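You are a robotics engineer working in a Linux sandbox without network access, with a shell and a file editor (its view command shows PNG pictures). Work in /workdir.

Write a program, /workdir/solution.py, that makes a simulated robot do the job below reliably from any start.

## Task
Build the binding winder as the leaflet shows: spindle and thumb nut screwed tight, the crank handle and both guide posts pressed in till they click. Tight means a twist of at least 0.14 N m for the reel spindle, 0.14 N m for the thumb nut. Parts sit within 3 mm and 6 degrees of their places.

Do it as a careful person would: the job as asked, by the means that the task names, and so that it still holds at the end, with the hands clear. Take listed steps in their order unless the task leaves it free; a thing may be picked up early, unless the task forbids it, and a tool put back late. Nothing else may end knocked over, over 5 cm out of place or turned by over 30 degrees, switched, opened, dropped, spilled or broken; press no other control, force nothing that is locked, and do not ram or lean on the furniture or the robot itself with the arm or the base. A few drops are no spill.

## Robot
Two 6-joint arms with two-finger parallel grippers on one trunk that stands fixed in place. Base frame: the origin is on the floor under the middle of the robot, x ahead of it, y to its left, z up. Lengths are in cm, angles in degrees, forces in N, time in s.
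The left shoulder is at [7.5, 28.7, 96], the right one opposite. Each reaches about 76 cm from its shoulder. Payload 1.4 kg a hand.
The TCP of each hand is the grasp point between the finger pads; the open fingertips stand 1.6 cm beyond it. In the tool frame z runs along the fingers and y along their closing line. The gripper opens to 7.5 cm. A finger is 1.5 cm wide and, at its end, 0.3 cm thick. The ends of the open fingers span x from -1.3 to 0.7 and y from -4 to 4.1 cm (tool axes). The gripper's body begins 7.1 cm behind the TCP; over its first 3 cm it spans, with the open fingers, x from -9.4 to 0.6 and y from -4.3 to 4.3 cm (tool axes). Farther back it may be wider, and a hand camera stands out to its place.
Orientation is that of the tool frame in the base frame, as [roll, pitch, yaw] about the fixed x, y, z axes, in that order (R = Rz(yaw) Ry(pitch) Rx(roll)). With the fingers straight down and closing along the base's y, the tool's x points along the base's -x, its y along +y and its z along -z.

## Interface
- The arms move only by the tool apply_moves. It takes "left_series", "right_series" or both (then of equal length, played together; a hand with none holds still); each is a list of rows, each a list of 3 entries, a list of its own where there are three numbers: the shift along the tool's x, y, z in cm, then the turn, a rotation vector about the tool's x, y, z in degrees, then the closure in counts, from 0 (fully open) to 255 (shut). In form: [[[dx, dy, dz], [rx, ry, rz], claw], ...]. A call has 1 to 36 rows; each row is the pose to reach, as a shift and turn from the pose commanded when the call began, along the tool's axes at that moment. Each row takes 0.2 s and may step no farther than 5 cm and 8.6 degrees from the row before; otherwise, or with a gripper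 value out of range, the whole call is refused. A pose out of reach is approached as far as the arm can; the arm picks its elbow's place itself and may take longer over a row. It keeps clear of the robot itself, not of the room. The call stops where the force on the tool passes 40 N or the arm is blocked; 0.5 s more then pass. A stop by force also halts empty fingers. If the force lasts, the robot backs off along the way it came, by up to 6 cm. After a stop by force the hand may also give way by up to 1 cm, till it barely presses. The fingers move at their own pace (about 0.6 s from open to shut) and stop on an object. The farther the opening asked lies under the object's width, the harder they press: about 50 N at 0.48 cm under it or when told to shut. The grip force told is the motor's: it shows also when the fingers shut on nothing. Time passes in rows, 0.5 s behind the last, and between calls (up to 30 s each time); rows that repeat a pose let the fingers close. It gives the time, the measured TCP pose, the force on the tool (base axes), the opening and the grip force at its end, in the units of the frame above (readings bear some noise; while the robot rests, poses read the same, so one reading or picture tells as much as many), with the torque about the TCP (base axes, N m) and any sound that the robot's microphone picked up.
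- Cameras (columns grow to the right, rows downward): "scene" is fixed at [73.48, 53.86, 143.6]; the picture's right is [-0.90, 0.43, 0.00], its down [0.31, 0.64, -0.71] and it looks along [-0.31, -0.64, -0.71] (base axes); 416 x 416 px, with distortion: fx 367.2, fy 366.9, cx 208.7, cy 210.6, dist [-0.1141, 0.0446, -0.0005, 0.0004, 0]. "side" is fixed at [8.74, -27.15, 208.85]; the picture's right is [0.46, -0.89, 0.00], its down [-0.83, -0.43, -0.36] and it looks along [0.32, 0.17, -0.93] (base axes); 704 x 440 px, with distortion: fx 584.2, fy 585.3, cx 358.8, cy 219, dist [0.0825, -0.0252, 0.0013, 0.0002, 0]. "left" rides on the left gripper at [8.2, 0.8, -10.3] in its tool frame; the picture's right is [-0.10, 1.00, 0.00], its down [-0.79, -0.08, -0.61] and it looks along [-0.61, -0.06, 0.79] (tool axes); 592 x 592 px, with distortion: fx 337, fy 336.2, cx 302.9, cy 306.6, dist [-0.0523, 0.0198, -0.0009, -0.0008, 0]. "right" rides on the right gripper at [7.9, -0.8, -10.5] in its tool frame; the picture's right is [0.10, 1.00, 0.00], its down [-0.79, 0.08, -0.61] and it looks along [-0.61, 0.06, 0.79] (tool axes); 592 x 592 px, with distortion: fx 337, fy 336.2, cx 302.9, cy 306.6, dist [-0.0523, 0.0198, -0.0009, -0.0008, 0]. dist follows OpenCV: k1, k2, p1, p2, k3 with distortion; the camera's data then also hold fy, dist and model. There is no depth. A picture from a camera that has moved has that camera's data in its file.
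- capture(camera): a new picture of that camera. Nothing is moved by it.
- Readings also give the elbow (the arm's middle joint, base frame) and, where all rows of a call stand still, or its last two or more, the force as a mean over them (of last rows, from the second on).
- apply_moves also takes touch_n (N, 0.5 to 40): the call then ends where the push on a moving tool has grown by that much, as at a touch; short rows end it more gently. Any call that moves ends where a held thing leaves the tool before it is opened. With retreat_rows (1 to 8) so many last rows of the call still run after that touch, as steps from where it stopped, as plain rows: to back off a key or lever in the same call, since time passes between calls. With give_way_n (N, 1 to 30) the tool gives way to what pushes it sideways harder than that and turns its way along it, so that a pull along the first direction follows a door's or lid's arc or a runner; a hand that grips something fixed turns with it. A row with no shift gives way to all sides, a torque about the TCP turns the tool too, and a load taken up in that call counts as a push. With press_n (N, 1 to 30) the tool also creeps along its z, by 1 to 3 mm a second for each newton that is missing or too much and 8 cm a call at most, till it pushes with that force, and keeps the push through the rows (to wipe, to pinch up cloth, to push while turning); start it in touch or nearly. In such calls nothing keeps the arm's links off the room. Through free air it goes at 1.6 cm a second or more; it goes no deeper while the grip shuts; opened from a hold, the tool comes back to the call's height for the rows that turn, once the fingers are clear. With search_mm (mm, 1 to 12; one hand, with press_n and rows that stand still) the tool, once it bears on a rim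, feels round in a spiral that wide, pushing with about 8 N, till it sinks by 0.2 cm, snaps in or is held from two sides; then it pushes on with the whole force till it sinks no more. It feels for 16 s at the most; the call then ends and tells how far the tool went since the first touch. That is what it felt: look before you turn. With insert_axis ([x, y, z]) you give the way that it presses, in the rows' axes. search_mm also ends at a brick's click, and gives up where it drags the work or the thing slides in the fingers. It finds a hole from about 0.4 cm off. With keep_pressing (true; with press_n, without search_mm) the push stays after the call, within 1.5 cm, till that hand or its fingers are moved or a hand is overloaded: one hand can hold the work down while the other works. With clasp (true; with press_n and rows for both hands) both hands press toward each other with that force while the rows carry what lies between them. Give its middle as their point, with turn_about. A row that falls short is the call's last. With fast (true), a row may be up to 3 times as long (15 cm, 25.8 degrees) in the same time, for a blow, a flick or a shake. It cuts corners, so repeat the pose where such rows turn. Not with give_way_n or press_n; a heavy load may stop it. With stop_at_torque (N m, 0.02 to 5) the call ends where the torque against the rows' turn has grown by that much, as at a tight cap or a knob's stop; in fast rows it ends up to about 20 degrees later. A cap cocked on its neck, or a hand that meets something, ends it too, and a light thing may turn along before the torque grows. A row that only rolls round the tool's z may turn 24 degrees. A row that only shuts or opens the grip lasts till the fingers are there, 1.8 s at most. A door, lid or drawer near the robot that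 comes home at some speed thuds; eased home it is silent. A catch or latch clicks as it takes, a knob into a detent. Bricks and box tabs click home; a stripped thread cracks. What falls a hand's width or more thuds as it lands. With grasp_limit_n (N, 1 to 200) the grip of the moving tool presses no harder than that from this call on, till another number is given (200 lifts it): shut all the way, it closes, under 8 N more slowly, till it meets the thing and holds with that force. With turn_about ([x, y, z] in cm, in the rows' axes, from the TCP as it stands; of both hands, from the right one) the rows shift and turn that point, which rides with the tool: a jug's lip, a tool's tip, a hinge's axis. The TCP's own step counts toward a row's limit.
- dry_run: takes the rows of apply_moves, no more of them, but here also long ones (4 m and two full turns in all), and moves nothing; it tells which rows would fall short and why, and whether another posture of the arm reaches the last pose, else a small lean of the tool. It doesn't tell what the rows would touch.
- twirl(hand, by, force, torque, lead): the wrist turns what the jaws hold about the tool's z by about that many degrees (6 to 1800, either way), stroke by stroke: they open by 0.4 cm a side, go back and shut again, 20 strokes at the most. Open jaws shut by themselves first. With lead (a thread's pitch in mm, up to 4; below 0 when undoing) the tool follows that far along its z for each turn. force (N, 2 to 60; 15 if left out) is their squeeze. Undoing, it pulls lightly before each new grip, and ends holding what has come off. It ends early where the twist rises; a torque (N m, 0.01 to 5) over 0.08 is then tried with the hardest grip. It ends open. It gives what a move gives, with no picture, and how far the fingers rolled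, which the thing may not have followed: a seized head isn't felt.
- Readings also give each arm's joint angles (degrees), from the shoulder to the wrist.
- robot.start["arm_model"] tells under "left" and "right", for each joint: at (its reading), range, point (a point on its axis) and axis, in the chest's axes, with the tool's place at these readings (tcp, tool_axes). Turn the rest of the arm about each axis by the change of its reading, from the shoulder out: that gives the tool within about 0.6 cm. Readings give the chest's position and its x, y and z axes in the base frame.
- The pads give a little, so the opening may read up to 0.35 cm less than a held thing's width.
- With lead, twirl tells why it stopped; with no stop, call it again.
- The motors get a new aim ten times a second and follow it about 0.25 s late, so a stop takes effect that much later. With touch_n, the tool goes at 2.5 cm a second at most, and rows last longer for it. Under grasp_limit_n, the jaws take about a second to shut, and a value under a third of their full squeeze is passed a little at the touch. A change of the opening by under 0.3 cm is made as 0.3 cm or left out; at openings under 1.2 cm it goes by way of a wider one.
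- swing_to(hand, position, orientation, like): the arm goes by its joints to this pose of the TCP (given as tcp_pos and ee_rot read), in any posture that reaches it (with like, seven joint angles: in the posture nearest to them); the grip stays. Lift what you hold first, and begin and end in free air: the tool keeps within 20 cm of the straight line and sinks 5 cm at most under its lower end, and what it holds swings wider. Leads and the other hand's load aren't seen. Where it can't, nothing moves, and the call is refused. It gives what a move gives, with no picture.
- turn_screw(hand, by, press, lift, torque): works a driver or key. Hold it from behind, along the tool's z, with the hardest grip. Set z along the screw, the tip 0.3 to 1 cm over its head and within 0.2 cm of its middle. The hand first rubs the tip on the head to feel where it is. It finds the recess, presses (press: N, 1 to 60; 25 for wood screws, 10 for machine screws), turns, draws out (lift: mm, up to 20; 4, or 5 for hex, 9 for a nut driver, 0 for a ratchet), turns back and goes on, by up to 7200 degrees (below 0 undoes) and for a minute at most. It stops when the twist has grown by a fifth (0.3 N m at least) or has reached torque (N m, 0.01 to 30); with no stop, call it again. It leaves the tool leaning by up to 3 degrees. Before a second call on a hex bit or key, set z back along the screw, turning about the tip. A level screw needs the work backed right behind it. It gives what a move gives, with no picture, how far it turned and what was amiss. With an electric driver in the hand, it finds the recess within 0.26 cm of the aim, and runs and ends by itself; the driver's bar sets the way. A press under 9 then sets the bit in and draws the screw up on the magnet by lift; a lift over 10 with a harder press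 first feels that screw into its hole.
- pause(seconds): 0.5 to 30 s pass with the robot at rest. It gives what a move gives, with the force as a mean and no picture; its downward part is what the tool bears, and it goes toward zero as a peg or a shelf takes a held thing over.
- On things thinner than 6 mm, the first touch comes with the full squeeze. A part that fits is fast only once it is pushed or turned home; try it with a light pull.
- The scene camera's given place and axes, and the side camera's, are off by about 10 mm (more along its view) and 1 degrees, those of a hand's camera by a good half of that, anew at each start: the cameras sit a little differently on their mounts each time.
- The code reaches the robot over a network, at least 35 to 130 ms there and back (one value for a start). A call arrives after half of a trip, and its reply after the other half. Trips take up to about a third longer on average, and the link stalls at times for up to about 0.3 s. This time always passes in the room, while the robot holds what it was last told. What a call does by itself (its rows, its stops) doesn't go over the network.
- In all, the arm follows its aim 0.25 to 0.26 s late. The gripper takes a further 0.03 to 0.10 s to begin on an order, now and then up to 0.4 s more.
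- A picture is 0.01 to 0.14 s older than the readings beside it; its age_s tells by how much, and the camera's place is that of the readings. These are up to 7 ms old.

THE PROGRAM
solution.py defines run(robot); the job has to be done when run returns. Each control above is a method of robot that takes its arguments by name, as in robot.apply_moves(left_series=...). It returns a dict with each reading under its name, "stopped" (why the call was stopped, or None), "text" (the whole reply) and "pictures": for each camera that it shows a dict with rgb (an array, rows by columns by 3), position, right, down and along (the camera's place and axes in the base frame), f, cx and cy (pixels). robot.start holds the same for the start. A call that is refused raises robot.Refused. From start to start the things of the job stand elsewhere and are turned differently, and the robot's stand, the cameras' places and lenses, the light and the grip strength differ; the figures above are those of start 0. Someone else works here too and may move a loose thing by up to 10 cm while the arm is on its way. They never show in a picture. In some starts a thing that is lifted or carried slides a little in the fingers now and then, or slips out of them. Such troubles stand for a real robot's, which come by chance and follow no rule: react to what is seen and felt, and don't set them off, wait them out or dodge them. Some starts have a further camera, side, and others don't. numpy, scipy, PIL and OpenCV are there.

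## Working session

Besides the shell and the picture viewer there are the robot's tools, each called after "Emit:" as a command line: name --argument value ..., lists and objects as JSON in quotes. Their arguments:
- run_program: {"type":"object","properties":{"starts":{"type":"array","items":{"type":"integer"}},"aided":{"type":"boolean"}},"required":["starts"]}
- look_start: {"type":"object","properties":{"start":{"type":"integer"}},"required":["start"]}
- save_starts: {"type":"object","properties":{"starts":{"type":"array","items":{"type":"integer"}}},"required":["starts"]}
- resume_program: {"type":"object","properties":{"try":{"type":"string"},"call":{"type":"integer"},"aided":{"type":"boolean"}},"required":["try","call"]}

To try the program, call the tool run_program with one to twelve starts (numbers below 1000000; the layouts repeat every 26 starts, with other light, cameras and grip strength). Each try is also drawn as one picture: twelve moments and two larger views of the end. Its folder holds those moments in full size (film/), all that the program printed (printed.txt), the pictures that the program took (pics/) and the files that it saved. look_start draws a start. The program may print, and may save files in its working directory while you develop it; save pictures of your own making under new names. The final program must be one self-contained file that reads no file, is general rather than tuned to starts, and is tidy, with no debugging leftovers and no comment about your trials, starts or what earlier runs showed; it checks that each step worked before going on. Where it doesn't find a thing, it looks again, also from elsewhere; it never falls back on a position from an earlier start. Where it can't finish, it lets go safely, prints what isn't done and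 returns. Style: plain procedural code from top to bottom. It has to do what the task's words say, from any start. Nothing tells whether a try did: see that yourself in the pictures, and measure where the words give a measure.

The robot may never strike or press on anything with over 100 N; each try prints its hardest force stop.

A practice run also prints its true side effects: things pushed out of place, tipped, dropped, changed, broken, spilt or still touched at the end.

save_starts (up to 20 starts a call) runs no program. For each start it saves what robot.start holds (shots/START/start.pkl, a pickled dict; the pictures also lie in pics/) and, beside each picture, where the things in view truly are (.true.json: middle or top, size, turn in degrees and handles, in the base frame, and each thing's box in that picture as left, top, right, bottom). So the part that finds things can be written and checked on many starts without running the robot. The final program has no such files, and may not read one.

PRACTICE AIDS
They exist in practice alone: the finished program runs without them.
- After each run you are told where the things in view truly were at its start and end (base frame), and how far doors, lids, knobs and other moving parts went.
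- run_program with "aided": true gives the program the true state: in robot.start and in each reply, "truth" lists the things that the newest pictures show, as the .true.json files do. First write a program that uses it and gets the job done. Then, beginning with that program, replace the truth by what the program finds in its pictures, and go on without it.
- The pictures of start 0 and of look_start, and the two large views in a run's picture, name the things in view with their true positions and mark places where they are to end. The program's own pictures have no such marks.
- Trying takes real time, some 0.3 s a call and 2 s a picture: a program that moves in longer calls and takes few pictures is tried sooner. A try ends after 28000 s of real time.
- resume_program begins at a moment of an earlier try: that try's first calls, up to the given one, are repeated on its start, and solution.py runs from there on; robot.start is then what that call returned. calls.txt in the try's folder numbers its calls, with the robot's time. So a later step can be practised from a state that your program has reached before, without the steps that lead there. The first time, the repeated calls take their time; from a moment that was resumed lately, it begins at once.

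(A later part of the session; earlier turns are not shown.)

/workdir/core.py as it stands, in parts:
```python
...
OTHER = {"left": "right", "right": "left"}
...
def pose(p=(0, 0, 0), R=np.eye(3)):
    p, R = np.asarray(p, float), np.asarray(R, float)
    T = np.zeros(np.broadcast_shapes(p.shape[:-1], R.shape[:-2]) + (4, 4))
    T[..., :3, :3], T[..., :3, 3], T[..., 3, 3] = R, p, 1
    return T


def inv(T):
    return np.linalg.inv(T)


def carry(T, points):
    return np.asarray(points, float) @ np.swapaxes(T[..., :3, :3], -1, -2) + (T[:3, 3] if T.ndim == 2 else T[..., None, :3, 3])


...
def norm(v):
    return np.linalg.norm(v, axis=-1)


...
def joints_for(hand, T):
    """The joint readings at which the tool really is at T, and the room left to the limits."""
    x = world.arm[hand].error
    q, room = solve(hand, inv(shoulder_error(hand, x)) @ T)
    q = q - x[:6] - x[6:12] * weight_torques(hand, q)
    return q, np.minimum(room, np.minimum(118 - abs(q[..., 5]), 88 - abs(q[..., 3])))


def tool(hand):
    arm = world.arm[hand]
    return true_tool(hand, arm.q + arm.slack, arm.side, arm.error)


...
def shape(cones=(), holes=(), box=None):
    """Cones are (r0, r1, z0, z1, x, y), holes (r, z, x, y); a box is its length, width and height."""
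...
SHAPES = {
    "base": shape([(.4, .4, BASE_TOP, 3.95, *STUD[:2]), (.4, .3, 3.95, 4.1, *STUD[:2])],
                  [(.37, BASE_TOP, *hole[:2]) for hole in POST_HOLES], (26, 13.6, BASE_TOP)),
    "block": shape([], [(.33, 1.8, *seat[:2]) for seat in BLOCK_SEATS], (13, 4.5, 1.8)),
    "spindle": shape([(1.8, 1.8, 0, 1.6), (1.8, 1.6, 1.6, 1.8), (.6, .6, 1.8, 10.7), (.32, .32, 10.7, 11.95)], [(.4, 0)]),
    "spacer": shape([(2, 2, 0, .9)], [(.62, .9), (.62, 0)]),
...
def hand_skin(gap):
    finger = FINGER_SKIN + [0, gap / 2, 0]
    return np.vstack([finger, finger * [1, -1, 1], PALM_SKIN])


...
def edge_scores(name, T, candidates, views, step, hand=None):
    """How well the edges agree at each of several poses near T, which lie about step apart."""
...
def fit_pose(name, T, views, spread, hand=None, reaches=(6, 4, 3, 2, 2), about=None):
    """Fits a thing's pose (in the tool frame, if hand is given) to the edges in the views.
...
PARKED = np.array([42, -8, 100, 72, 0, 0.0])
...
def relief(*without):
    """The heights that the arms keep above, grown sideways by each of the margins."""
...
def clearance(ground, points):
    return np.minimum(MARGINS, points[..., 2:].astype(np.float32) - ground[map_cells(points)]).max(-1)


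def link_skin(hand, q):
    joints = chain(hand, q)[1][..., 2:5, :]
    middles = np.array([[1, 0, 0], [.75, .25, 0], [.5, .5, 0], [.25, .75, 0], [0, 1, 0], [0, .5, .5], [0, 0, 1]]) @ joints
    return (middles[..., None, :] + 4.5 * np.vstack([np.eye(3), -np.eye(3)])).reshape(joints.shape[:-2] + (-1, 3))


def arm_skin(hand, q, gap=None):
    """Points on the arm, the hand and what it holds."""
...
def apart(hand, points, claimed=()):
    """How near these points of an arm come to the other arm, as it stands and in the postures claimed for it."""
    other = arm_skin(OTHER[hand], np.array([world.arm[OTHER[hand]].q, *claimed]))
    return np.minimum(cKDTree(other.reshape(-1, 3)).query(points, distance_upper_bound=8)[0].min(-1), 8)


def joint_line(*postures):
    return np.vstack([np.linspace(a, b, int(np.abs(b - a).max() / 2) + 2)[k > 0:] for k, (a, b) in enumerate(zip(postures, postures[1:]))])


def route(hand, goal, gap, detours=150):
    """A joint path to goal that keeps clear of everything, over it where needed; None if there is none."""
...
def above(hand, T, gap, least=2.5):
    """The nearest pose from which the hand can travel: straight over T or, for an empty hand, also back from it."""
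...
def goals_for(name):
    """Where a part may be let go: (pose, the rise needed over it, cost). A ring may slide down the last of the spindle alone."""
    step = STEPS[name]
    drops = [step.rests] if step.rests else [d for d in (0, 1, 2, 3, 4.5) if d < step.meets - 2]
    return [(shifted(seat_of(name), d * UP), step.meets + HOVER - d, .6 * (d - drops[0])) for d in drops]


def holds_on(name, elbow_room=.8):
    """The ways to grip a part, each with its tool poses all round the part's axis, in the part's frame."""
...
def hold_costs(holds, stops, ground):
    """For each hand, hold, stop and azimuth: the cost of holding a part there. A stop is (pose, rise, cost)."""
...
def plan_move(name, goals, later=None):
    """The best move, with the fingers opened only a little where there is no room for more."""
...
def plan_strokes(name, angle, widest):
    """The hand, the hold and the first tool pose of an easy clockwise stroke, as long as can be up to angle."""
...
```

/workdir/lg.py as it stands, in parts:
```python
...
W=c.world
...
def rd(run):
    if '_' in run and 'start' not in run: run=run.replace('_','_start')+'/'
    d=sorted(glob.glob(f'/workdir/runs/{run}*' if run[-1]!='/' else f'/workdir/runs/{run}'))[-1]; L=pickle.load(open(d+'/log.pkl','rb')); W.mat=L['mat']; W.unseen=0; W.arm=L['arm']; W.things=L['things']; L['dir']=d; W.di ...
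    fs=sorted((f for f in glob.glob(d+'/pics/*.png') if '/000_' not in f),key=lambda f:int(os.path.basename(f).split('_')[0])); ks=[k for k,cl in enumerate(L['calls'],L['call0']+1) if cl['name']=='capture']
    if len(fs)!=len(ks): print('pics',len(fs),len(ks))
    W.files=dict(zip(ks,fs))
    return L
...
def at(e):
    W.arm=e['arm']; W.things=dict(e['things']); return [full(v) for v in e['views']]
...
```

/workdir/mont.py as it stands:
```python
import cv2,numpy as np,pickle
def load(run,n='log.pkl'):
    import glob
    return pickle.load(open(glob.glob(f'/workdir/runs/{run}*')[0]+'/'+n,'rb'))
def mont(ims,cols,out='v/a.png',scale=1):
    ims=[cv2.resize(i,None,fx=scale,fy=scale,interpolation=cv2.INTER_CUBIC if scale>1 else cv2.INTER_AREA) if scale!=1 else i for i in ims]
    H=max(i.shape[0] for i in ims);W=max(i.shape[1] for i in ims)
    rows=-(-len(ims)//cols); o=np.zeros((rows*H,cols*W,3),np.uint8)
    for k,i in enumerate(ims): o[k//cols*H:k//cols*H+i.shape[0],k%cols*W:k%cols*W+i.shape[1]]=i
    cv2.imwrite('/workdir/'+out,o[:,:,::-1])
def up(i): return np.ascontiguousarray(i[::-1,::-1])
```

```bash
cd /workdir; cat > rt.py <<'E'
from lg import *
def why(hand,goal,gap):
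    g=c.relief(); start=W.arm[hand].q
    print('start',start,'goal',goal,'other',W.arm[c.OTHER[hand]].q)
    ends=c.arm_skin(hand,np.array([start,goal]),gap); cl=c.clearance(g,ends); print('ends',cl.min(1),[ends[i][cl[i].argmin()] for i in (0,1)],cl.argmin(1),'apart',c.apart(hand,ends))
    print('route',c.route(hand,goal,gap) is not None)
if __name__=='__main__':
    W.arms_apart=4.5
    L=rd('027_13'); e=[e for e in L['log'] if e['call']==51][0]; at(e)
    p=c.plan_move('spindle',c.goals_for('spindle')); G=W.things['spindle']@p.pick; A=c.above(p.hand,G,p.hold.opening); print(G[:3,3],G[:3,2],A[:3,3],c.joints_for(p.hand,G),W.mat)
    why(p.hand,c.joints_for(p.hand,A)[0],p.hold.opening)
    L=rd('027_15'); e=[e for e in L['log'] if e['call']==75][0]; at(e)
    s=c.plan_strokes('spindle',2600,False); A=c.above(s.hand,s.tool,s.hold.opening); print(s.tool[:3,3],s.tool[:3,2],A[:3,3],c.joints_for(s.hand,s.tool),W.mat)
    why(s.hand,c.joints_for(s.hand,A)[0],s.hold.opening)
E
python3 rt.py; python3 lg.py 027_17 t 176 252 guess,base,carrier,sight | cut -c1-150 | head -24;  python3 lg.py 027_17 t 540 597 guess,base,carrier,sight | cut -c1-150; python3 lg.py 027_17 p 180,182,546,596 4 0 400
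```

```text
[ 55.6  -16.31  76.6 ] [ 0.26 -0.12 -0.96] [ 55.63 -16.25  80.1 ] (array([14.71, 58.89, 63.96, 39.98, -6.8 , 34.81]), np.float64(23.653239224268567)) [42.5 12. ]
start [-41.75  -7.67  99.69  72.17  -0.48   0.42] goal [14.75 56.26 60.75 45.84 -6.81 34.85] other [41.9  -8.02 99.87 72.02  0.12  0.2 ]
ends [2.25 1.5 ] [array([ 28.07, -46.82, 109.53]), array([ 56.01, -14.95,  78.42])] [ 0 99] apart [8. 8.]
route False
[50.49  1.57 82.66] [ 0.5   0.42 -0.76] [50.48  1.57 85.16] (array([-38.75,  61.99,  48.67,  61.39,  38.58, -76.57]), np.float64(11.355856522322014)) [47.5  6.5]
start [-19.65   6.48 106.45  32.45 -20.3   22.98] goal [-38.76  61.21  44.47  66.37  38.58 -76.58] other [-42.13  -7.8  100.14  71.94  -0.21   0.03]
ends [2.25 0.5 ] [array([ 42.5 ,  12.98, 104.86]), array([49.84,  2.86, 89.72])] [ 0 26] apart [8. 8.]
route False
177 inspect spindle .77 [.05 .08 .53] T(46.4 2.5 83.1 159 0)
177 DONE spindle T(46.4 2.5 83.1 159 0)
179 confirm spacer .96 [-.01 -.01 -. -.03 .01 .01] T(26.9 11.7 74.7 108 0)
179 plan spacer right 30.00 .95 5.60 True 1.57
182 approach spacer 0 True [. . . . . .] T(26.9 11.7 74.7 108 0)
182 TROUBLE spacer the spacer is no longer where it was T(26.9 11.7 74.7 108 0)
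188 confirm base .89 [-.02 .01 -. -.01 .01 .01] T(46.5 7.0 76.3 -91 0)
190 confirm spacer .96 [-.01 -.01 -. . .01 .01] T(26.9 11.7 74.7 108 0)
190 plan spacer right 30.00 .95 5.60 True 1.54
194 approach spacer 0 True [. . . . . .] T(26.9 11.7 74.7 108 0)
194 TROUBLE spacer the spacer is no longer where it was T(26.9 11.7 74.7 108 0)
200 confirm base .89 [-.01 . -.01 -. . .] T(46.5 7.0 76.3 -91 0)
202 confirm spacer .95 [-.01 -.01 . -.01 . .01] T(26.9 11.7 74.7 108 0)
202 plan spacer right 30.00 .95 5.60 True 1.52
206 approach spacer 0 True [. . . . . .] T(26.9 11.7 74.7 108 0)
206 TROUBLE spacer the spacer is no longer where it was T(26.9 11.7 74.7 108 0)
212 confirm base .88 [-.01 .01 -. -. -. .] T(46.5 7.0 76.3 -91 0)
214 confirm spacer .96 [-.01 -.01 -. -. -. .01] T(26.9 11.7 74.7 108 0)
214 plan spacer left 15.00 .87 5.60 True 1.61
216 approach spacer .91 True [-.03 -. -. .03 .02 -.01] T(26.9 11.7 74.7 108 0)
219 at spacer 2 [.04 .16 -.29 .01 -.01 .01]
232 home spacer 4 [.02 10.36 .4] T(46.4 2.5 89.8 166 1)
233 rim spacer 10.05 .10 [.12 9.5 .18] [7.6 -3.6 1.3] T(46.5 2.5 88.9 167 1)
234 rim spacer 8.85 .10 [.06 8.45 .39] [6.4 -4. 1.3] T(46.4 2.5 87.9 167 1)
540 STOP left ['row 3 (row 3: the arm would meet the other arm; short by 1.0 cm and 1.0 degrees)'] 3.42
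542 inspect crank .70 [.08 .07 .4] T(46.1 -2.0 88.5 -139 0)
542 DONE crank T(46.1 -2.0 88.5 -139 0)
543 STOP right ['row 1 (row 1: the arm would meet the other arm; short by .7 cm and 1.0 degrees)'] 7.48
545 confirm post1 0 [. . . . . .] T(33.2 -12.3 80.3 -90 0) T(33.2 -16.5 80.3 -90 0)
545 find_in post1 .48 T(33.2 -12.3 80.3 -90 0) T(33.2 -16.5 80.3 -90 0)
546 STOP left ['row 2 (row 2: the arm would meet the other arm; short by .6 cm and 1.0 degrees)'] 3.42
549 STOP left ['row 3 (row 3: the arm would meet the other arm; short by .6 cm and 4.0 degrees)'] 7.51
551 confirm post1 0 [-50.37 -6.58 1.59 -.02 -. -1.6] T(33.2 -12.3 80.3 -90 0) T(33.2 -16.5 80.3 -90 0)
551 find_in post1 .43 T(33.2 -12.3 80.3 -90 0) T(33.2 -16.5 80.3 -90 0)
562 find_in post1 .43 T(33.2 -12.3 80.3 -90 0) T(33.2 -16.5 80.3 -90 0)
566 confirm post1 .15 [-50.43 -6.94 .56 -.27 .13 -1.72] T(33.2 -12.3 80.3 -90 0) T(33.2 -16.5 80.3 -90 0)
566 find_in post1 .79 T(33.2 -12.3 80.3 -90 0) T(33.2 -16.5 80.3 -90 0)
571 confirm post1 .06 [-.75 1.74 1.72 .01 .06 .] T(33.2 -12.3 80.3 -90 0) T(33.2 -16.5 80.3 -90 0)
571 find_in post1 .54 T(33.2 -12.3 80.3 -90 0) T(33.2 -16.5 80.3 -90 0)
575 confirm post1 .38 [.49 11.41 1.28 .3 -.12 -.16] T(33.2 -12.3 80.3 -90 0) T(33.2 -16.5 80.3 -90 0)
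575 find_in post1 .63 T(33.2 -12.3 80.3 -90 0) T(33.2 -16.5 80.3 -90 0)
580 confirm post1 .32 [-.01 . .01 .02 .09 .44] T(33.2 -12.3 80.3 -90 0) T(33.2 -16.5 80.3 -90 0)
580 find_in post1 .75 T(33.2 -12.3 80.3 -90 0) T(33.2 -16.5 80.3 -90 0)
580 TROUBLE post1 the post1 is not to be found T(33.2 -12.3 80.3 -90 0) T(33.2 -16.5 80.3 -90 0)
589 confirm base .89 [-.02 .02 -.05 .02 .02 -.] T(46.4 7.0 76.3 -91 0)
591 confirm post1 .25 [. . -. -.05 .01 -.] T(33.2 -12.3 80.3 -90 0) T(33.2 -16.5 80.3 -90 0)
593 confirm post1 .75 [. -. . . -.01 -.] T(33.2 -12.3 80.3 -90 0) T(33.2 -16.5 80.3 -90 0)
593 plan post1 left 30.00 9.30 3.00 True .13
596 approach post1 .70 True [-.03 -.02 -. .03 .05 -.01] T(33.2 -12.3 80.3 -90 0) T(33.2 -16.5 80.3 -90 0)
```

View /workdir/v/a.png

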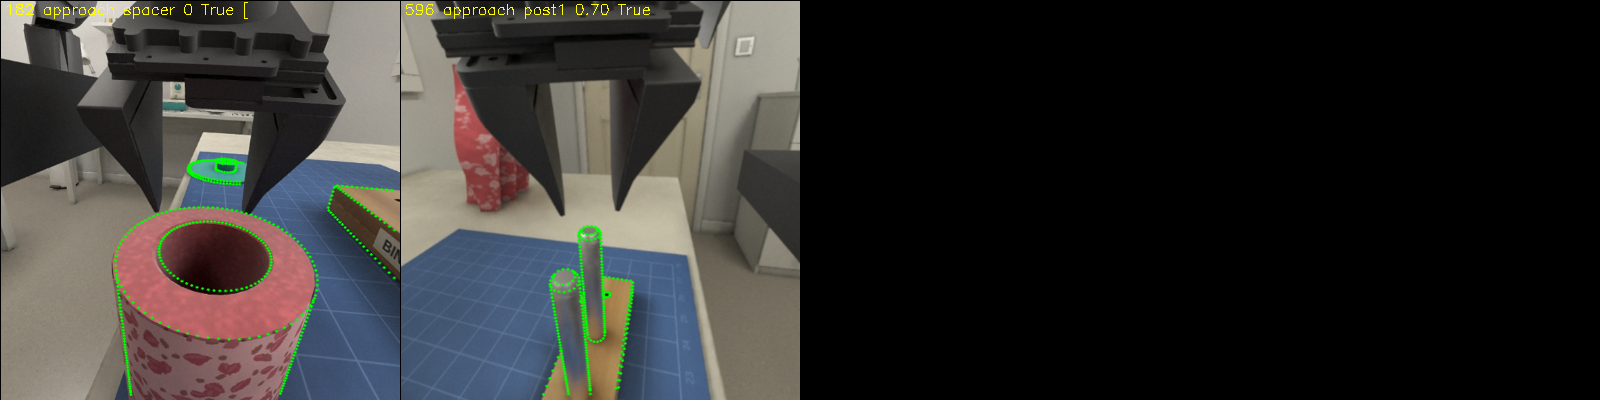

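```bash
cd /workdir; cat >> rt.py <<'E'
def seg(hand,goal,gap,*postures):
    start,ground=W.arm[hand].q,c.relief(); ends=c.arm_skin(hand,np.array([start,goal]),gap); at_ends=c.clearance(ground,ends).min(1,keepdims=True)
    points=c.arm_skin(hand,c.joint_line(*postures),gap); wanted=np.minimum(1.4,(at_ends-.55+.3*c.norm(points[:,None]-ends)).min(1)); d=c.clearance(ground,points)-wanted
    i=np.unravel_index(d.argmin(),d.shape); print('worst %.2f'%d.min(),i,len(points),points[i],'apart %.1f'%c.apart(hand,points).min())
if __name__=='__main__':
    for r,k,h,goal,gap in (('027_13',51,'right',[14.75,56.26,60.75,45.84,-6.81,34.85],2.8),('027_15',75,'left',[-38.76,61.21,44.47,66.37,38.58,-76.58],2.8)):
        L=rd(r); at([e for e in L['log'] if e['call']==k][0]); goal=np.array(goal); s=W.arm[h].q
        tk=[np.r_[q[0],c.PARKED[1:4],q[4:]] for q in (s,goal)]
        print(r,{n:T[:3,3].round(1).tolist() for n,T in W.things.items()})
        seg(h,goal,gap,s,tk[0]); seg(h,goal,gap,*tk); seg(h,goal,gap,tk[1],goal)
        for d in ([0,-5,0,0,0,0],[0,-16,0,0,0,0],[0,-16,10,0,0,0],[0,-10,10,0,0,0]): seg(h,goal,gap,goal,goal+d); seg(h,goal,gap,goal+d,tk[1])
E
python3 rt.py | tail -24
```

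```text
027_13 {'base': [46.1, 12.0, 74.4], 'block': [32.5, -11.5, 74.3], 'post1': [32.5, -7.3, 74.9], 'post2': [32.5, -11.5, 74.9], 'teal': [53.6, 34.5, 74.3], 'cream': [44.8, -12.8, 74.3], 'roll': [32.6, 13.9, 74.3], 'spacer': [27.2, 28.0, 74.3], 'nut': [34.5, -25.6, 74.3], 'spindle': [52.2, -15.0, 76.2], 'crank': [31.4, -18.0, 75.6]}
worst 0.85 (np.int64(0), np.int64(0)) 2 [ 28.07 -46.82 109.53] apart 8.0
worst -1.16 (np.int64(7), np.int64(85)) 30 [ 36.52 -42.29 109.54] apart 8.0
worst 0.21 (np.int64(32), np.int64(101)) 34 [ 55.67 -14.8   79.47] apart 8.0
worst 0.49 (np.int64(1), np.int64(101)) 4 [ 56.55 -14.54  79.85] apart 8.0
worst 0.85 (np.int64(0), np.int64(0)) 31 [ 59.5  -15.74  92.  ] apart 8.0
worst 0.55 (np.int64(0), np.int64(99)) 10 [ 56.   -14.96  78.42] apart 8.0
worst 0.85 (np.int64(0), np.int64(0)) 26 [ 59.14 -15.79 102.05] apart 8.0
worst 0.25 (np.int64(1), np.int64(101)) 10 [ 56.01 -14.7   79.41] apart 8.0
worst 0.85 (np.int64(0), np.int64(0)) 26 [ 56.41 -16.61  96.21] apart 8.0
worst -0.10 (np.int64(1), np.int64(101)) 7 [ 55.69 -14.79  79.05] apart 8.0
worst 0.85 (np.int64(0), np.int64(0)) 29 [ 56.27 -16.67  91.07] apart 8.0
027_15 {'base': [51.0, 6.5, 74.4], 'block': [37.5, -17.0, 74.3], 'post1': [37.5, -12.8, 74.9], 'post2': [37.5, -17.0, 74.9], 'teal': [61.5, 37.4, 74.3], 'cream': [50.9, -26.6, 74.3], 'roll': [63.0, 19.5, 74.3], 'spacer': [37.5, 21.8, 74.3], 'nut': [40.1, 2.5, 74.3], 'spindle': [51.0, 2.0, 77.9], 'crank': [61.8, -13.4, 74.9]}
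worst 0.85 (np.int64(0), np.int64(0)) 21 [ 42.5   12.98 104.86] apart 8.0
worst 0.85 (np.int64(0), np.int64(0)) 51 [ 31.44  17.   111.06] apart 8.0
worst -3.57 (np.int64(31), np.int64(220)) 36 [50.82  1.63 87.48] apart 8.0
worst -1.88 (np.int64(3), np.int64(99)) 4 [50.73  2.47 88.01] apart 8.0
worst -1.88 (np.int64(0), np.int64(99)) 34 [50.73  2.47 88.01] apart 8.0
worst -2.77 (np.int64(2), np.int64(99)) 10 [50.56  2.6  86.74] apart 8.0
worst 0.85 (np.int64(0), np.int64(0)) 29 [ 48.57   3.33 106.99] apart 8.0
worst -1.40 (np.int64(5), np.int64(218)) 10 [51.19  1.41 88.82] apart 8.0
worst 0.85 (np.int64(0), np.int64(0)) 28 [ 47.19   4.43 101.96] apart 8.0
worst -4.48 (np.int64(4), np.int64(218)) 7 [50.58  1.9  86.25] apart 8.0
worst -1.34 (np.int64(0), np.int64(167)) 31 [51.04  2.49 89.79] apart 8.0
```

```bash
cd /workdir; python3 - <<'E'
import cv2,glob
from mont import mont
ims=[]
for s in (0,2,13,15,17,12):
    f=glob.glob(f'runs/027_start{s}/pics/000_side.png') or glob.glob(f'runs/027_start{s}/pics/000_scene.png') or glob.glob(f'shots/{s}/pics/*side.png') or glob.glob(f'shots/{s}/pics/*scene.png')
    print(f)
    if f: ims.append(cv2.resize(cv2.imread(f[0])[:,:,::-1],(500,330)))
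mont(ims,3)
E
```

```text
['runs/027_start0/pics/000_side.png']
['runs/027_start2/pics/000_side.png']
['runs/027_start13/pics/000_side.png']
['runs/027_start15/pics/000_side.png']
['runs/027_start17/pics/000_side.png']
['runs/027_start12/pics/000_side.png']
```

View /workdir/v/a.png

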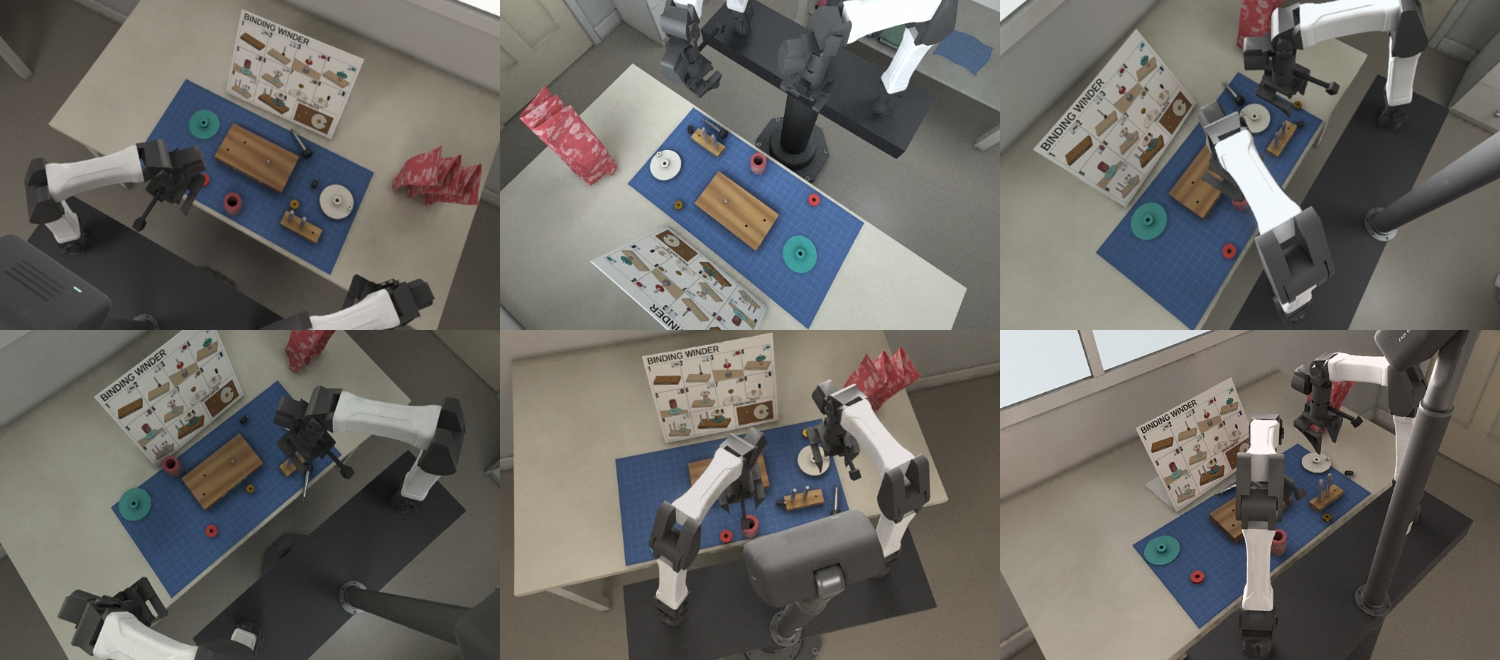

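```bash
cd /workdir; for s in 1 2 7 10 11 16 17; do echo "-- $s"; python3 lg.py 027_$s t 0 999 +plan,home,rim,press,inspect,TROUBLE | grep -a crank | cut -c1-110; done; python3 lg.py 027_0 c 770 779 crank cream | cut -c1-170
```

```text
-- 1
513 plan crank right 85.00 2.40 3.40 True 3.95
529 home crank 2 [.08 1.13 .33] T(51.5 -7.0 89.6 -154 3)
531 rim crank .72 .10 [.1 .42 .53] [.4 -.9 3.4] T(51.4 -7.0 88.8 -154 3)
533 press crank 17 snap [.04 .06 .51] T(51.5 -7.0 88.4 -155 2)
539 inspect crank .73 [.08 .03 .05] T(51.6 -6.9 88.5 -154 0)
-- 2
516 TROUBLE crank no grip reaches both the crank and its place T(47.8 -25.8 75.1 162 84)
528 plan crank right 115.00 2.40 2.60 False 12.99
545 plan crank right 80.00 2.40 3.40 True 1.04
559 home crank 1 [.05 1.14 .26] T(61.1 -2.1 89.6 171 2)
561 rim crank .72 .10 [.1 .39 3.65] [.4 .7 2.6] T(61.1 -2.1 88.8 171 2)
563 press crank 17 snap [.11 -.04 .32] T(61.0 -2.0 88.4 172 1)
569 inspect crank .73 [.07 .11 .02] T(60.9 -1.9 88.5 172 0)
-- 7
504 plan crank right 85.00 2.40 3.40 True 1.13
521 home crank 1 [.12 1.24 .31] T(55.3 -2.0 89.7 -171 2)
523 rim crank .72 .10 [.18 .84 1.9] [.6 -.6 3.2] T(55.5 -2.2 89.2 -171 3)
525 rim crank .72 .20 [.14 .1 .1] [3. 3.4 -2.1] T(55.2 -2.0 88.5 -171 1)
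526 press crank 17 snap [.18 -. .58] T(55.2 -2.0 88.4 -172 1)
532 inspect crank .75 [.07 .07 .1] T(55.2 -1.9 88.5 -171 0)
-- 10
546 plan crank right -90.00 2.40 3.40 False 9.99
565 plan crank right 85.00 2.40 3.40 True 1.48
579 home crank 1 [.05 1.01 .09] T(60.3 -13.0 89.4 -149 2)
581 rim crank .72 .10 [.11 .85 1.71] [-.8 -.3 3.] T(60.4 -13.0 89.3 -149 4)
583 rim crank .72 .20 [.26 .76 .67] [-.2 .9 3.] T(60.6 -13.1 89.2 -150 2)
585 rim crank .72 .30 [.26 .8 1.07] [2.6 .8 1.2] T(60.6 -13.1 89.1 -150 3)
587 rim crank .72 None [.41 .79 8.23] [3.3 1.3 .] T(60.5 -13.1 89.1 -150 3)
598 home crank 7 [.05 1.01 1.66] T(60.4 -13.0 89.5 -149 3)
600 rim crank .72 .10 [.13 .71 2.27] [-3.5 -2. 2.9] T(60.7 -13.0 89.3 -149 3)
602 rim crank .72 .20 [.35 .87 5.72] [-.5 .8 2.6] T(60.7 -13.1 89.2 -150 5)
604 rim crank .72 .30 [.38 .84 1.47] [2.3 2.2 1.5] T(60.8 -13.1 89.1 -150 1)
606 rim crank .72 None [.29 .8 1.29] [3.5 1.2 .5] T(60.7 -13.0 89.1 -150 0)
612 home crank 2 [.07 1.07 .84] T(60.5 -13.0 89.5 -150 1)
614 rim crank .72 .10 [.34 .27 17.98] [1.2 -.4 1.8] T(60.4 -13.0 88.6 -150 1)
615 press crank 17 snap [.36 .18 17.65] T(60.5 -13.0 88.5 -150 1)
621 inspect crank .83 [.06 .11 .32] T(60.4 -13.0 88.5 -150 0)
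-- 11
48 plan crank right 85.00 2.40 3.40 False 8.30
482 plan crank right 80.00 2.40 3.40 True .97
497 home crank 1 [.04 1.08 .25] T(51.2 -17.0 89.5 -170 1)
499 rim crank .72 .10 [.03 .37 .4] [.6 .1 2.] T(51.1 -17.0 88.6 -170 1)
501 press crank 17 snap [.04 .21 .26] T(51.1 -17.0 88.4 -171 2)
507 inspect crank .72 [.08 -.02 .14] T(51.1 -16.9 88.5 -170 0)
-- 16
543 plan crank right 80.00 2.40 3.40 True .91
562 home crank 6 [.11 1.14 1.3] T(56.6 -7.1 89.7 -170 2)
564 rim crank .72 .10 [.81 1.31 21.61] [.6 -.1 2.9] T(56.8 -7.2 89.2 -171 5)
566 rim crank .72 .20 [.14 .52 15.68] [5.2 2.8 .8] T(56.8 -6.9 88.9 -171 14)
568 rim crank .72 .30 [.06 .13 1.46] [3.2 2.7 -1.] T(56.4 -7.2 88.5 -170 1)
569 press crank 17 snap [.08 .06 1.31] T(56.4 -7.1 88.4 -170 1)
575 inspect crank .77 [.08 .01 .19] T(56.4 -7.1 88.5 -170 0)
-- 17
496 plan crank left -70.00 2.40 3.40 True 8.57
514 plan crank left -60.00 2.40 3.40 True 3.64
532 home crank 3 [.07 1.04 .39] T(46.1 -2.1 89.5 -140 2)
534 rim crank .72 .10 [.06 .05 .11] [.4 -.3 1.9] T(46.1 -2.0 88.6 -140 2)
535 press crank 17 snap [.07 .03 .36] T(46.0 -2.0 88.5 -139 2)
542 inspect crank .70 [.08 .07 .4] T(46.1 -2.0 88.5 -139 0)
770 apply r 2034.0 [55.96, -11.85, 91.57] 1.72   [(56.3, -12.3, 89.4, 116.0, 1)] [(56.1, -7.8, 86.5, -110.0, 0)]
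771 apply r 2035.1 [56.0, -11.84, 91.68] 1.72   [(56.3, -12.3, 89.5, 116.0, 1)] [(56.1, -7.8, 86.5, -110.0, 0)]
772 apply r 2037.9 [55.83, -11.81, 90.49] 1.72   [(56.2, -12.4, 88.5, 116.0, 1)] [(56.1, -7.8, 86.5, -110.0, 0)]
773 captu None None     [(56.2, -12.4, 88.5, 116.0, 1)] [(56.1, -7.8, 86.5, -110.0, 0)]
774 apply r 2041.6 [55.56, -11.94, 90.27] 1.72   [(55.9, -12.4, 88.2, 116.0, 1)] [(56.1, -7.8, 86.6, -112.0, 3)]
775 apply r 2045.2 [55.51, -11.96, 90.26] 1.72   [(55.9, -12.4, 88.2, 116.0, 1)] [(56.1, -7.8, 86.6, -112.0, 3)]
776 apply r 2048.8 [55.51, -12.04, 90.22] 1.72   [(55.8, -12.4, 88.2, 116.0, 1)] [(56.1, -7.8, 86.6, -113.0, 4)]
777 apply r 2052.4 [55.47, -12.07, 90.21] 1.72   [(55.7, -12.4, 88.2, 116.0, 1)] [(56.1, -7.8, 86.6, -114.0, 4)]
778 apply r 2053.5 [55.51, -12.09, 90.24] 3.42   [(55.8, -12.4, 88.4, 116.0, 1)] [(56.1, -7.7, 86.5, -114.0, 0)]
779 apply r 2055.8 [55.44, -12.23, 94.35] 3.42   [(55.7, -12.4, 88.4, 116.0, 0)] [(56.1, -7.7, 86.5, -114.0, 0)]
```

```bash
cd /workdir; python3 lg.py 027_10 t 565 590 +sight,carrier | cut -c1-130; python3 lg.py 027_10 p 578,581,583,587,614 3 3.6 500
```

```text
571 sight crank .78 .78 [.01 .78 -.1 .01 .01 .01] 1.73 T(44.3 -1.3 77.8 9 84)
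574 sight crank .82 .82 [.03 .31 -.41 -.03 -.01 .04] 1.73 T(60.5 -12.9 91.6 -149 2)
578 sight crank .75 .75 [.02 .21 -.27 .06 -.01 -.07] 1.73 T(60.3 -13.1 89.8 -149 2)
578 carrier cream .68 [. -. -1.68 .09 -.04 -.01]
581 sight crank .67 .67 [-. -.54 . -.07 -.02 -.08] 1.73 T(60.4 -13.0 89.3 -149 4)
583 sight crank .61 .61 [. -.29 -.02 -.15 -.02 .03] 1.73 T(60.6 -13.1 89.2 -150 2)
585 sight crank .65 .65 [-. -.17 . -.01 -.01 .01] 1.73 T(60.6 -13.1 89.1 -150 3)
587 sight crank .65 .72 [. 9.13 -.02 .03 -. -.54] 1.73 T(60.5 -13.1 89.1 -150 3)
```

View /workdir/v/a.png

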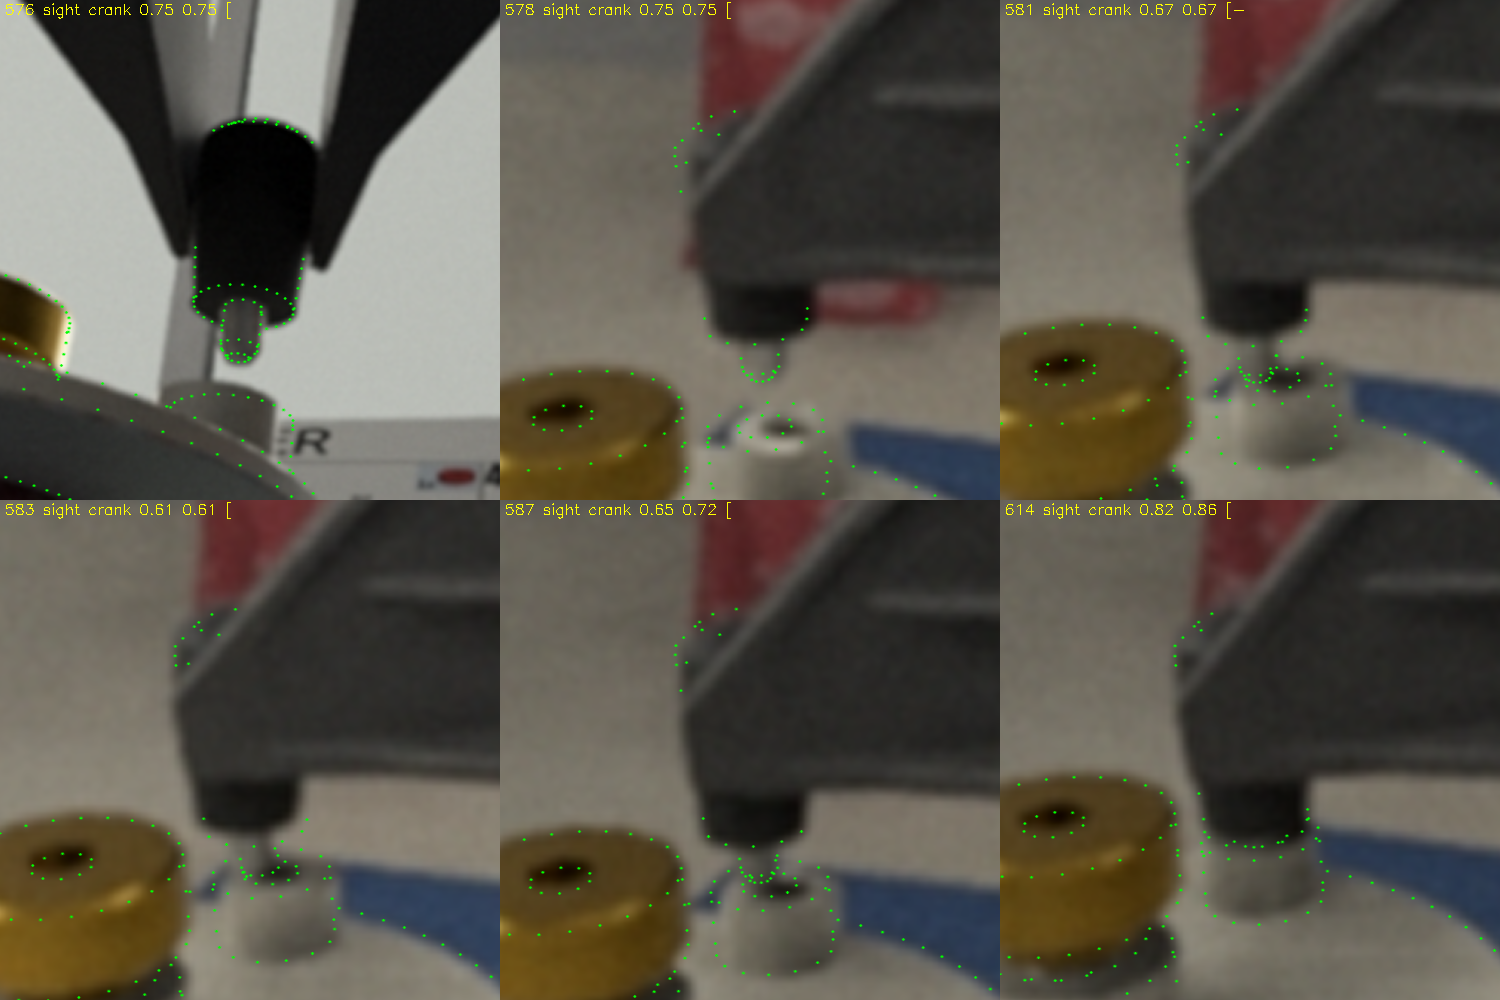

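```bash
cd /workdir; cat > t15.py <<'E'
from lg import *
# socket dimensions from the views at 'carrier cream' and 'inspect nut/cream'
sets=[]
for s in (0,1,2,7,10,11,16,17):
    L=rd('027_%d'%s)
    for i,e in enumerate(L['log']):
        if e['text'].startswith('carrier cream') or e['text'].startswith('inspect nut') or e['text'].startswith('inspect cream'):
            V=at(e) or at(next(x for x in L['log'][i::-1] if x['views'])); 
            at(e); sets.append((s,e,V,L))
print(len(sets))
def fit(r,rh,top,e,V):
    at_=dict(e['things']); W.arm=e['arm']; W.things=at_
    c.SHAPES['socket']=c.shape([(r,r,0,top)],[(rh,top)])
    T=W.things['cream']@c.pose([4.5,0,1.16]); cream=W.things.pop('cream')
    g=np.arange(-.5,.51,.08); cand=c.pose(np.array([[x,y,0] for x in g for y in g]))@T
    T1=cand[c.edge_scores('socket',T,cand,V,.08).argmax()]
    F,sh=c.fit_pose('socket',T1,V,[.01,.01,.01,.3,.3,.1],reaches=(3,2,2))
    return sh,c.carry(c.inv(cream),F[:3,3]),c.edge_scores('socket',F,F[None],V,.02)[0]
for r,rh,top in [(r,.38,.89) for r in (.65,.7,.75,.8)]+[(.75,rh,.89) for rh in (.26,.3,.34)]+[(.75,.3,t) for t in (.8,1.0)]:
    o=[fit(r,rh,top,e,V) for s,e,V,L in sets[::2]]
    P=np.array([x[1] for x in o]); print(r,rh,top,'share %.3f edge %.4f'%(np.mean([x[0] for x in o]),np.mean([x[2] for x in o])),np.median(P,0),np.median(abs(P-np.median(P,0)),0))
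E
python3 t15.py
cat > t16.py <<'E'
from lg import *
W.arms_apart=4.5
for r,k in (('027_12',461),('027_2',516)):
    L=rd(r); at([e for e in L['log'] if e['call']<=k][-1]); T=W.things['crank']; print(r,T[:3,3],T[:3,2],W.mat,{n:W.things[n][:3,3].round(1).tolist() for n in('block','post1','post2')})
    g=c.relief('crank'); H=c.holds_on('crank'); st=c.hold_costs(H,[(T,3,0)],g)[:,:,0].min(2); en=c.hold_costs(H,c.goals_for('crank'),g).min((2,3))
    for h in(0,1): print(' start',{H[i].pitch:round(st[h,i],1) for i in range(len(H)) if np.isfinite(st[h,i])}); print(' end',{H[i].pitch:round(en[h,i],1) for i in range(len(H)) if np.isfinite(en[h,i])})
E
python3 t16.py | sed 's/np.float64//g;s/[()]//g'
```

```text
64
0.65 0.38 0.89 share 0.553 edge 0.3181 [ 4.54 -0.14  1.16] [0.08 0.08 0.01]
0.7 0.38 0.89 share 0.589 edge 0.3282 [ 4.53 -0.1   1.16] [0.05 0.06 0.01]
0.75 0.38 0.89 share 0.612 edge 0.3322 [ 4.52 -0.07  1.18] [0.03 0.07 0.01]
0.8 0.38 0.89 share 0.659 edge 0.3293 [ 4.51 -0.02  1.19] [0.04 0.08 0.01]
0.75 0.26 0.89 share 0.692 edge 0.3398 [ 4.51 -0.06  1.17] [0.03 0.07 0.01]
0.75 0.3 0.89 share 0.688 edge 0.3386 [ 4.51 -0.06  1.18] [0.04 0.07 0.01]
0.75 0.34 0.89 share 0.664 edge 0.3362 [ 4.51 -0.07  1.18] [0.03 0.08 0.01]
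0.75 0.3 0.8 share 0.654 edge 0.3300 [ 4.52 -0.02  1.21] [0.03 0.07 0.01]
0.75 0.3 1.0 share 0.688 edge 0.3333 [ 4.52 -0.12  1.13] [0.03 0.06 0.02]
027_12 [ 34.8  -43.67  74.65] [0.59 0.8  0.09] [43.  -2.5] {'block': [33.0, -26.0, 74.3], 'post1': [33.0, -21.8, 74.9], 'post2': [33.0, -26.0, 74.9]}
 start {}
 end {-65.0: 5.5, -60.0: 5.0, 35.0: 0.9, 40.0: 0.2, 45.0: 0.1, 50.0: 0.2, 55.0: 0.3, 60.0: 0.5, 65.0: 0.8, 70.0: 0.9, 75.0: 1.0, 80.0: 1.1, 85.0: 1.2, 90.0: 1.8, 95.0: 1.9, 100.0: 3.8}
 start {}
 end {-75.0: 4.0, -70.0: 2.8, -65.0: 2.1, -60.0: 1.8, -55.0: 1.6, -50.0: 1.4, -45.0: 1.3, -40.0: 1.2, -35.0: 1.1, -30.0: 1.0, -25.0: 1.0, -20.0: 1.0, -15.0: 0.9, -10.0: 1.0, -5.0: 1.1, 0.0: 1.1, 5.0: 0.7, 10.0: 0.1, 15.0: 0.0, 20.0: 0.0, 25.0: 0.0, 30.0: 0.1, 35.0: 0.1, 40.0: 0.1, 45.0: 0.1, 50.0: 0.2, 55.0: 0.2, 60.0: 0.2, 65.0: 0.3, 70.0: 0.4, 75.0: 0.5, 80.0: 0.6, 85.0: 1.3, 90.0: 2.9}
027_2 [ 46.33 -27.11  74.95] [0.72 0.69 0.09] [58.  7.] {'block': [48.0, -16.5, 74.3], 'post1': [48.0, -12.3, 74.9], 'post2': [48.0, -16.5, 74.9]}
 start {}
 end {45.0: 1.9, 50.0: 0.4, 55.0: 0.5, 60.0: 0.5, 65.0: 0.4, 70.0: 0.4, 75.0: 0.5, 80.0: 0.5, 85.0: 0.8, 90.0: 0.8, 95.0: 0.9, 100.0: 1.5, 105.0: 3.3}
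 start {}
 end {-60.0: 4.6, -55.0: 4.4, 40.0: 0.8, 45.0: 0.2, 50.0: 0.2, 55.0: 0.2, 60.0: 0.2, 65.0: 0.3, 70.0: 0.3, 75.0: 0.4, 80.0: 0.4, 85.0: 0.5, 90.0: 0.6, 95.0: 1.1, 100.0: 2.7}
```

```bash
cd /workdir; cat > t16.py <<'E'
from lg import *
W.arms_apart=4.5
L=rd('027_12'); at([e for e in L['log'] if e['call']<=461][-1]); T=W.things['crank']
g=c.relief('crank'); H=c.holds_on('crank')
for h in H:
    if h.pitch in (70,90,110,-90):
        P=T@h.poses; k=np.argmin(P[:,2,2]+5*abs(P[:,2,1])); G=P[k]; q,room=c.joints_for('right',G); S=c.carry(G,c.hand_skin(h.opening)); cl=c.clearance(g,S); i=cl.argmin()
        print(h.pitch,G[2,1].round(2),q,room.round(1),cl[i],S[i],c.hand_skin(h.opening)[i],c.clearance(g,c.link_skin('right',q)).min())
print(c.carry(T,[[0,0,0],[0,0,2.4],[0,0,3.6]]))
E
python3 t16.py; python3 lg.py 027_12 t 455 462; python3 lg.py 027_12 p 461 2 6 400
```

```text
-90.0 0.02 [-32.79  30.12 123.67  24.8    4.95  96.02] 22.0 -0.070877075 [ 34.3  -41.01  74.23] [-0.6  -2.    1.55] 2.25
70.0 -0.02 [ -8.52  40.07 109.42  36.89 -13.67 -58.82] 51.0 -0.15518951 [ 34.89 -40.21  74.14] [-0.6   2.    1.55] 2.25
90.0 -0.02 [-17.57  31.28 119.1   27.04   4.41 -68.72] 46.0 -0.06642151 [ 34.33 -40.97  74.23] [0.55 2.   1.55] 2.25
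110.0 -0.02 [-28.37  28.74 123.98  22.43  24.62 -78.77] 37.0 -0.20098877 [ 34.47 -40.78  74.1 ] [0.55 2.   1.55] 2.25
90 0.09 [-27.27  36.73 110.16  31.28   4.78  11.56] 54.9 -0.30365753 [ 33.75 -44.19  74.  ] [ 0.55 -2.92  1.55] 2.25
-90 -0.09 [ -24.33   23.92  133.86   20.13    4.68 -165.49] -49.7 -0.30455017 [ 33.71 -44.16  74.  ] [-0.6   2.92  1.55] 2.25
[[ 34.8  -43.67  74.65]
 [ 36.23 -41.75  74.87]
 [ 36.94 -40.79  74.97]]
457 base .91 [. . -.03 -. . .] [np.True_, np.True_]
457 carrier spindle 0 [. . . . . .]
457 inspect nut .88 [.04 .03 .51] T(46.7 -7.5 88.6 -15 0)
457 DONE nut T(46.7 -7.5 88.6 -15 0)
461 confirm crank .66 [-.29 .21 -.79 -.04 -.02 .] T(36.0 -42.7 74.8 -45 84)
461 TROUBLE crank no grip reaches both the crank and its place T(36.0 -42.7 74.8 -45 84)
```

View /workdir/v/a.png

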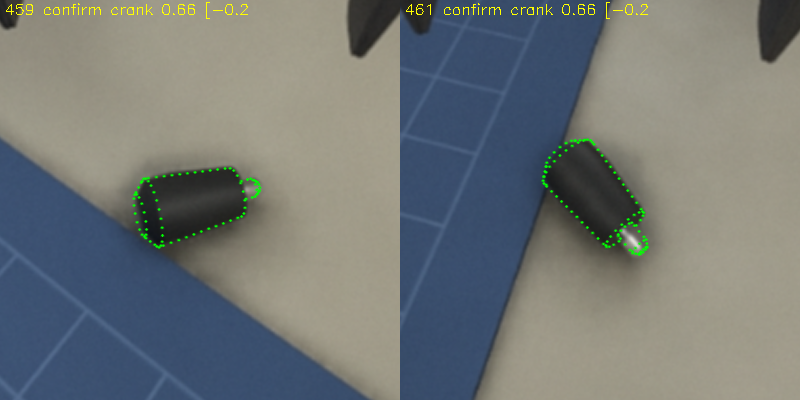

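```bash
cd /workdir; cat > t17.py <<'E'
from lg import *
for r in ['026_%d'%s for s in (0,1,5,9)]+['027_%d'%s for s in (0,1,2,3,7,10,11,12,15,16,17)]:
    L=rd(r); m=[];o=[]
    for e in L['log']:
        at_=e['arm']; W.arm=at_; W.things=e['things']
        d=c.apart('left',c.arm_skin('left',W.arm['left'].q))
        if 'meet' in e['text'] or 'STOP' in e['text']: m.append('%d %s %.1f %s'%(e['call'],e['text'][5:6],d,e['text'].split(':')[1][5:32] if ':' in e['text'] else e['text'][10:40]))
        elif d<6: o.append(round(d,1))
    print(r,m[:6],sorted(set(o))[:4])
E
python3 t17.py | sed 's/np.float64//g'
```

```text
026_0 [] [(5.1), (5.5), (5.7), (5.8)]
026_1 [] [(4.4), (4.5), (4.6), (4.7)]
026_5 [] [(4.3), (4.4), (4.5), (4.7)]
026_9 [] [(4.4), (4.5), (4.6), (4.7)]
027_0 ['362 r 8.0 arm was blocked (hand on so', '370 r 8.0 arm was blocked (hand on so', '372 r 8.0 arm was blocked (hand on so', "401 r 5.2 arm can't take that pose fr", "421 r 8.0 arm can't take that pose fr", "434 r 8.0 arm can't take that pose fr"] [(4.7), (4.8), (5.0), (5.1)]
027_1 [] [(5.3), (5.5), (5.7), (5.8)]
027_2 ['238 l 8.0 held thing left the tool; t'] [(4.7), (5.0), (5.2), (5.3)]
027_3 ['94 r 7.7 arm was blocked; the comman', '96 r 7.8 arm was blocked; the comman', '98 r 7.8 arm was blocked; the comman', '100 r 7.8 arm was blocked; the comman', '102 r 7.9 arm was blocked; the comman', '104 r 7.7 arm was blocked; the comman'] []
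027_7 ["160 l 8.0 arm can't take that pose fr", "470 l 8.0 arm can't take that pose fr"] [(4.7)]
027_10 ["173 r 8.0 arm can't take that pose fr", "204 r 8.0 arm can't take that pose fr", "211 r 8.0 arm can't take that pose fr", "218 r 8.0 arm can't take that pose fr"] [(4.9), (5.5), (5.6), (5.8)]
027_11 [] [(4.7), (5.1), (5.2), (5.6)]
027_12 [] [(4.5), (4.7), (4.9), (5.4)]
027_15 [] [(5.3)]
027_16 ['71 l 7.8 arm would meet the other ar'] []
027_17 ['540 l 5.6 arm would meet the other ar', '543 r 5.5 arm would meet the other ar', '546 l 5.3 arm would meet the other ar', '549 l 5.3 arm would meet the other ar'] [(4.4), (4.6), (4.7), (4.8)]
```

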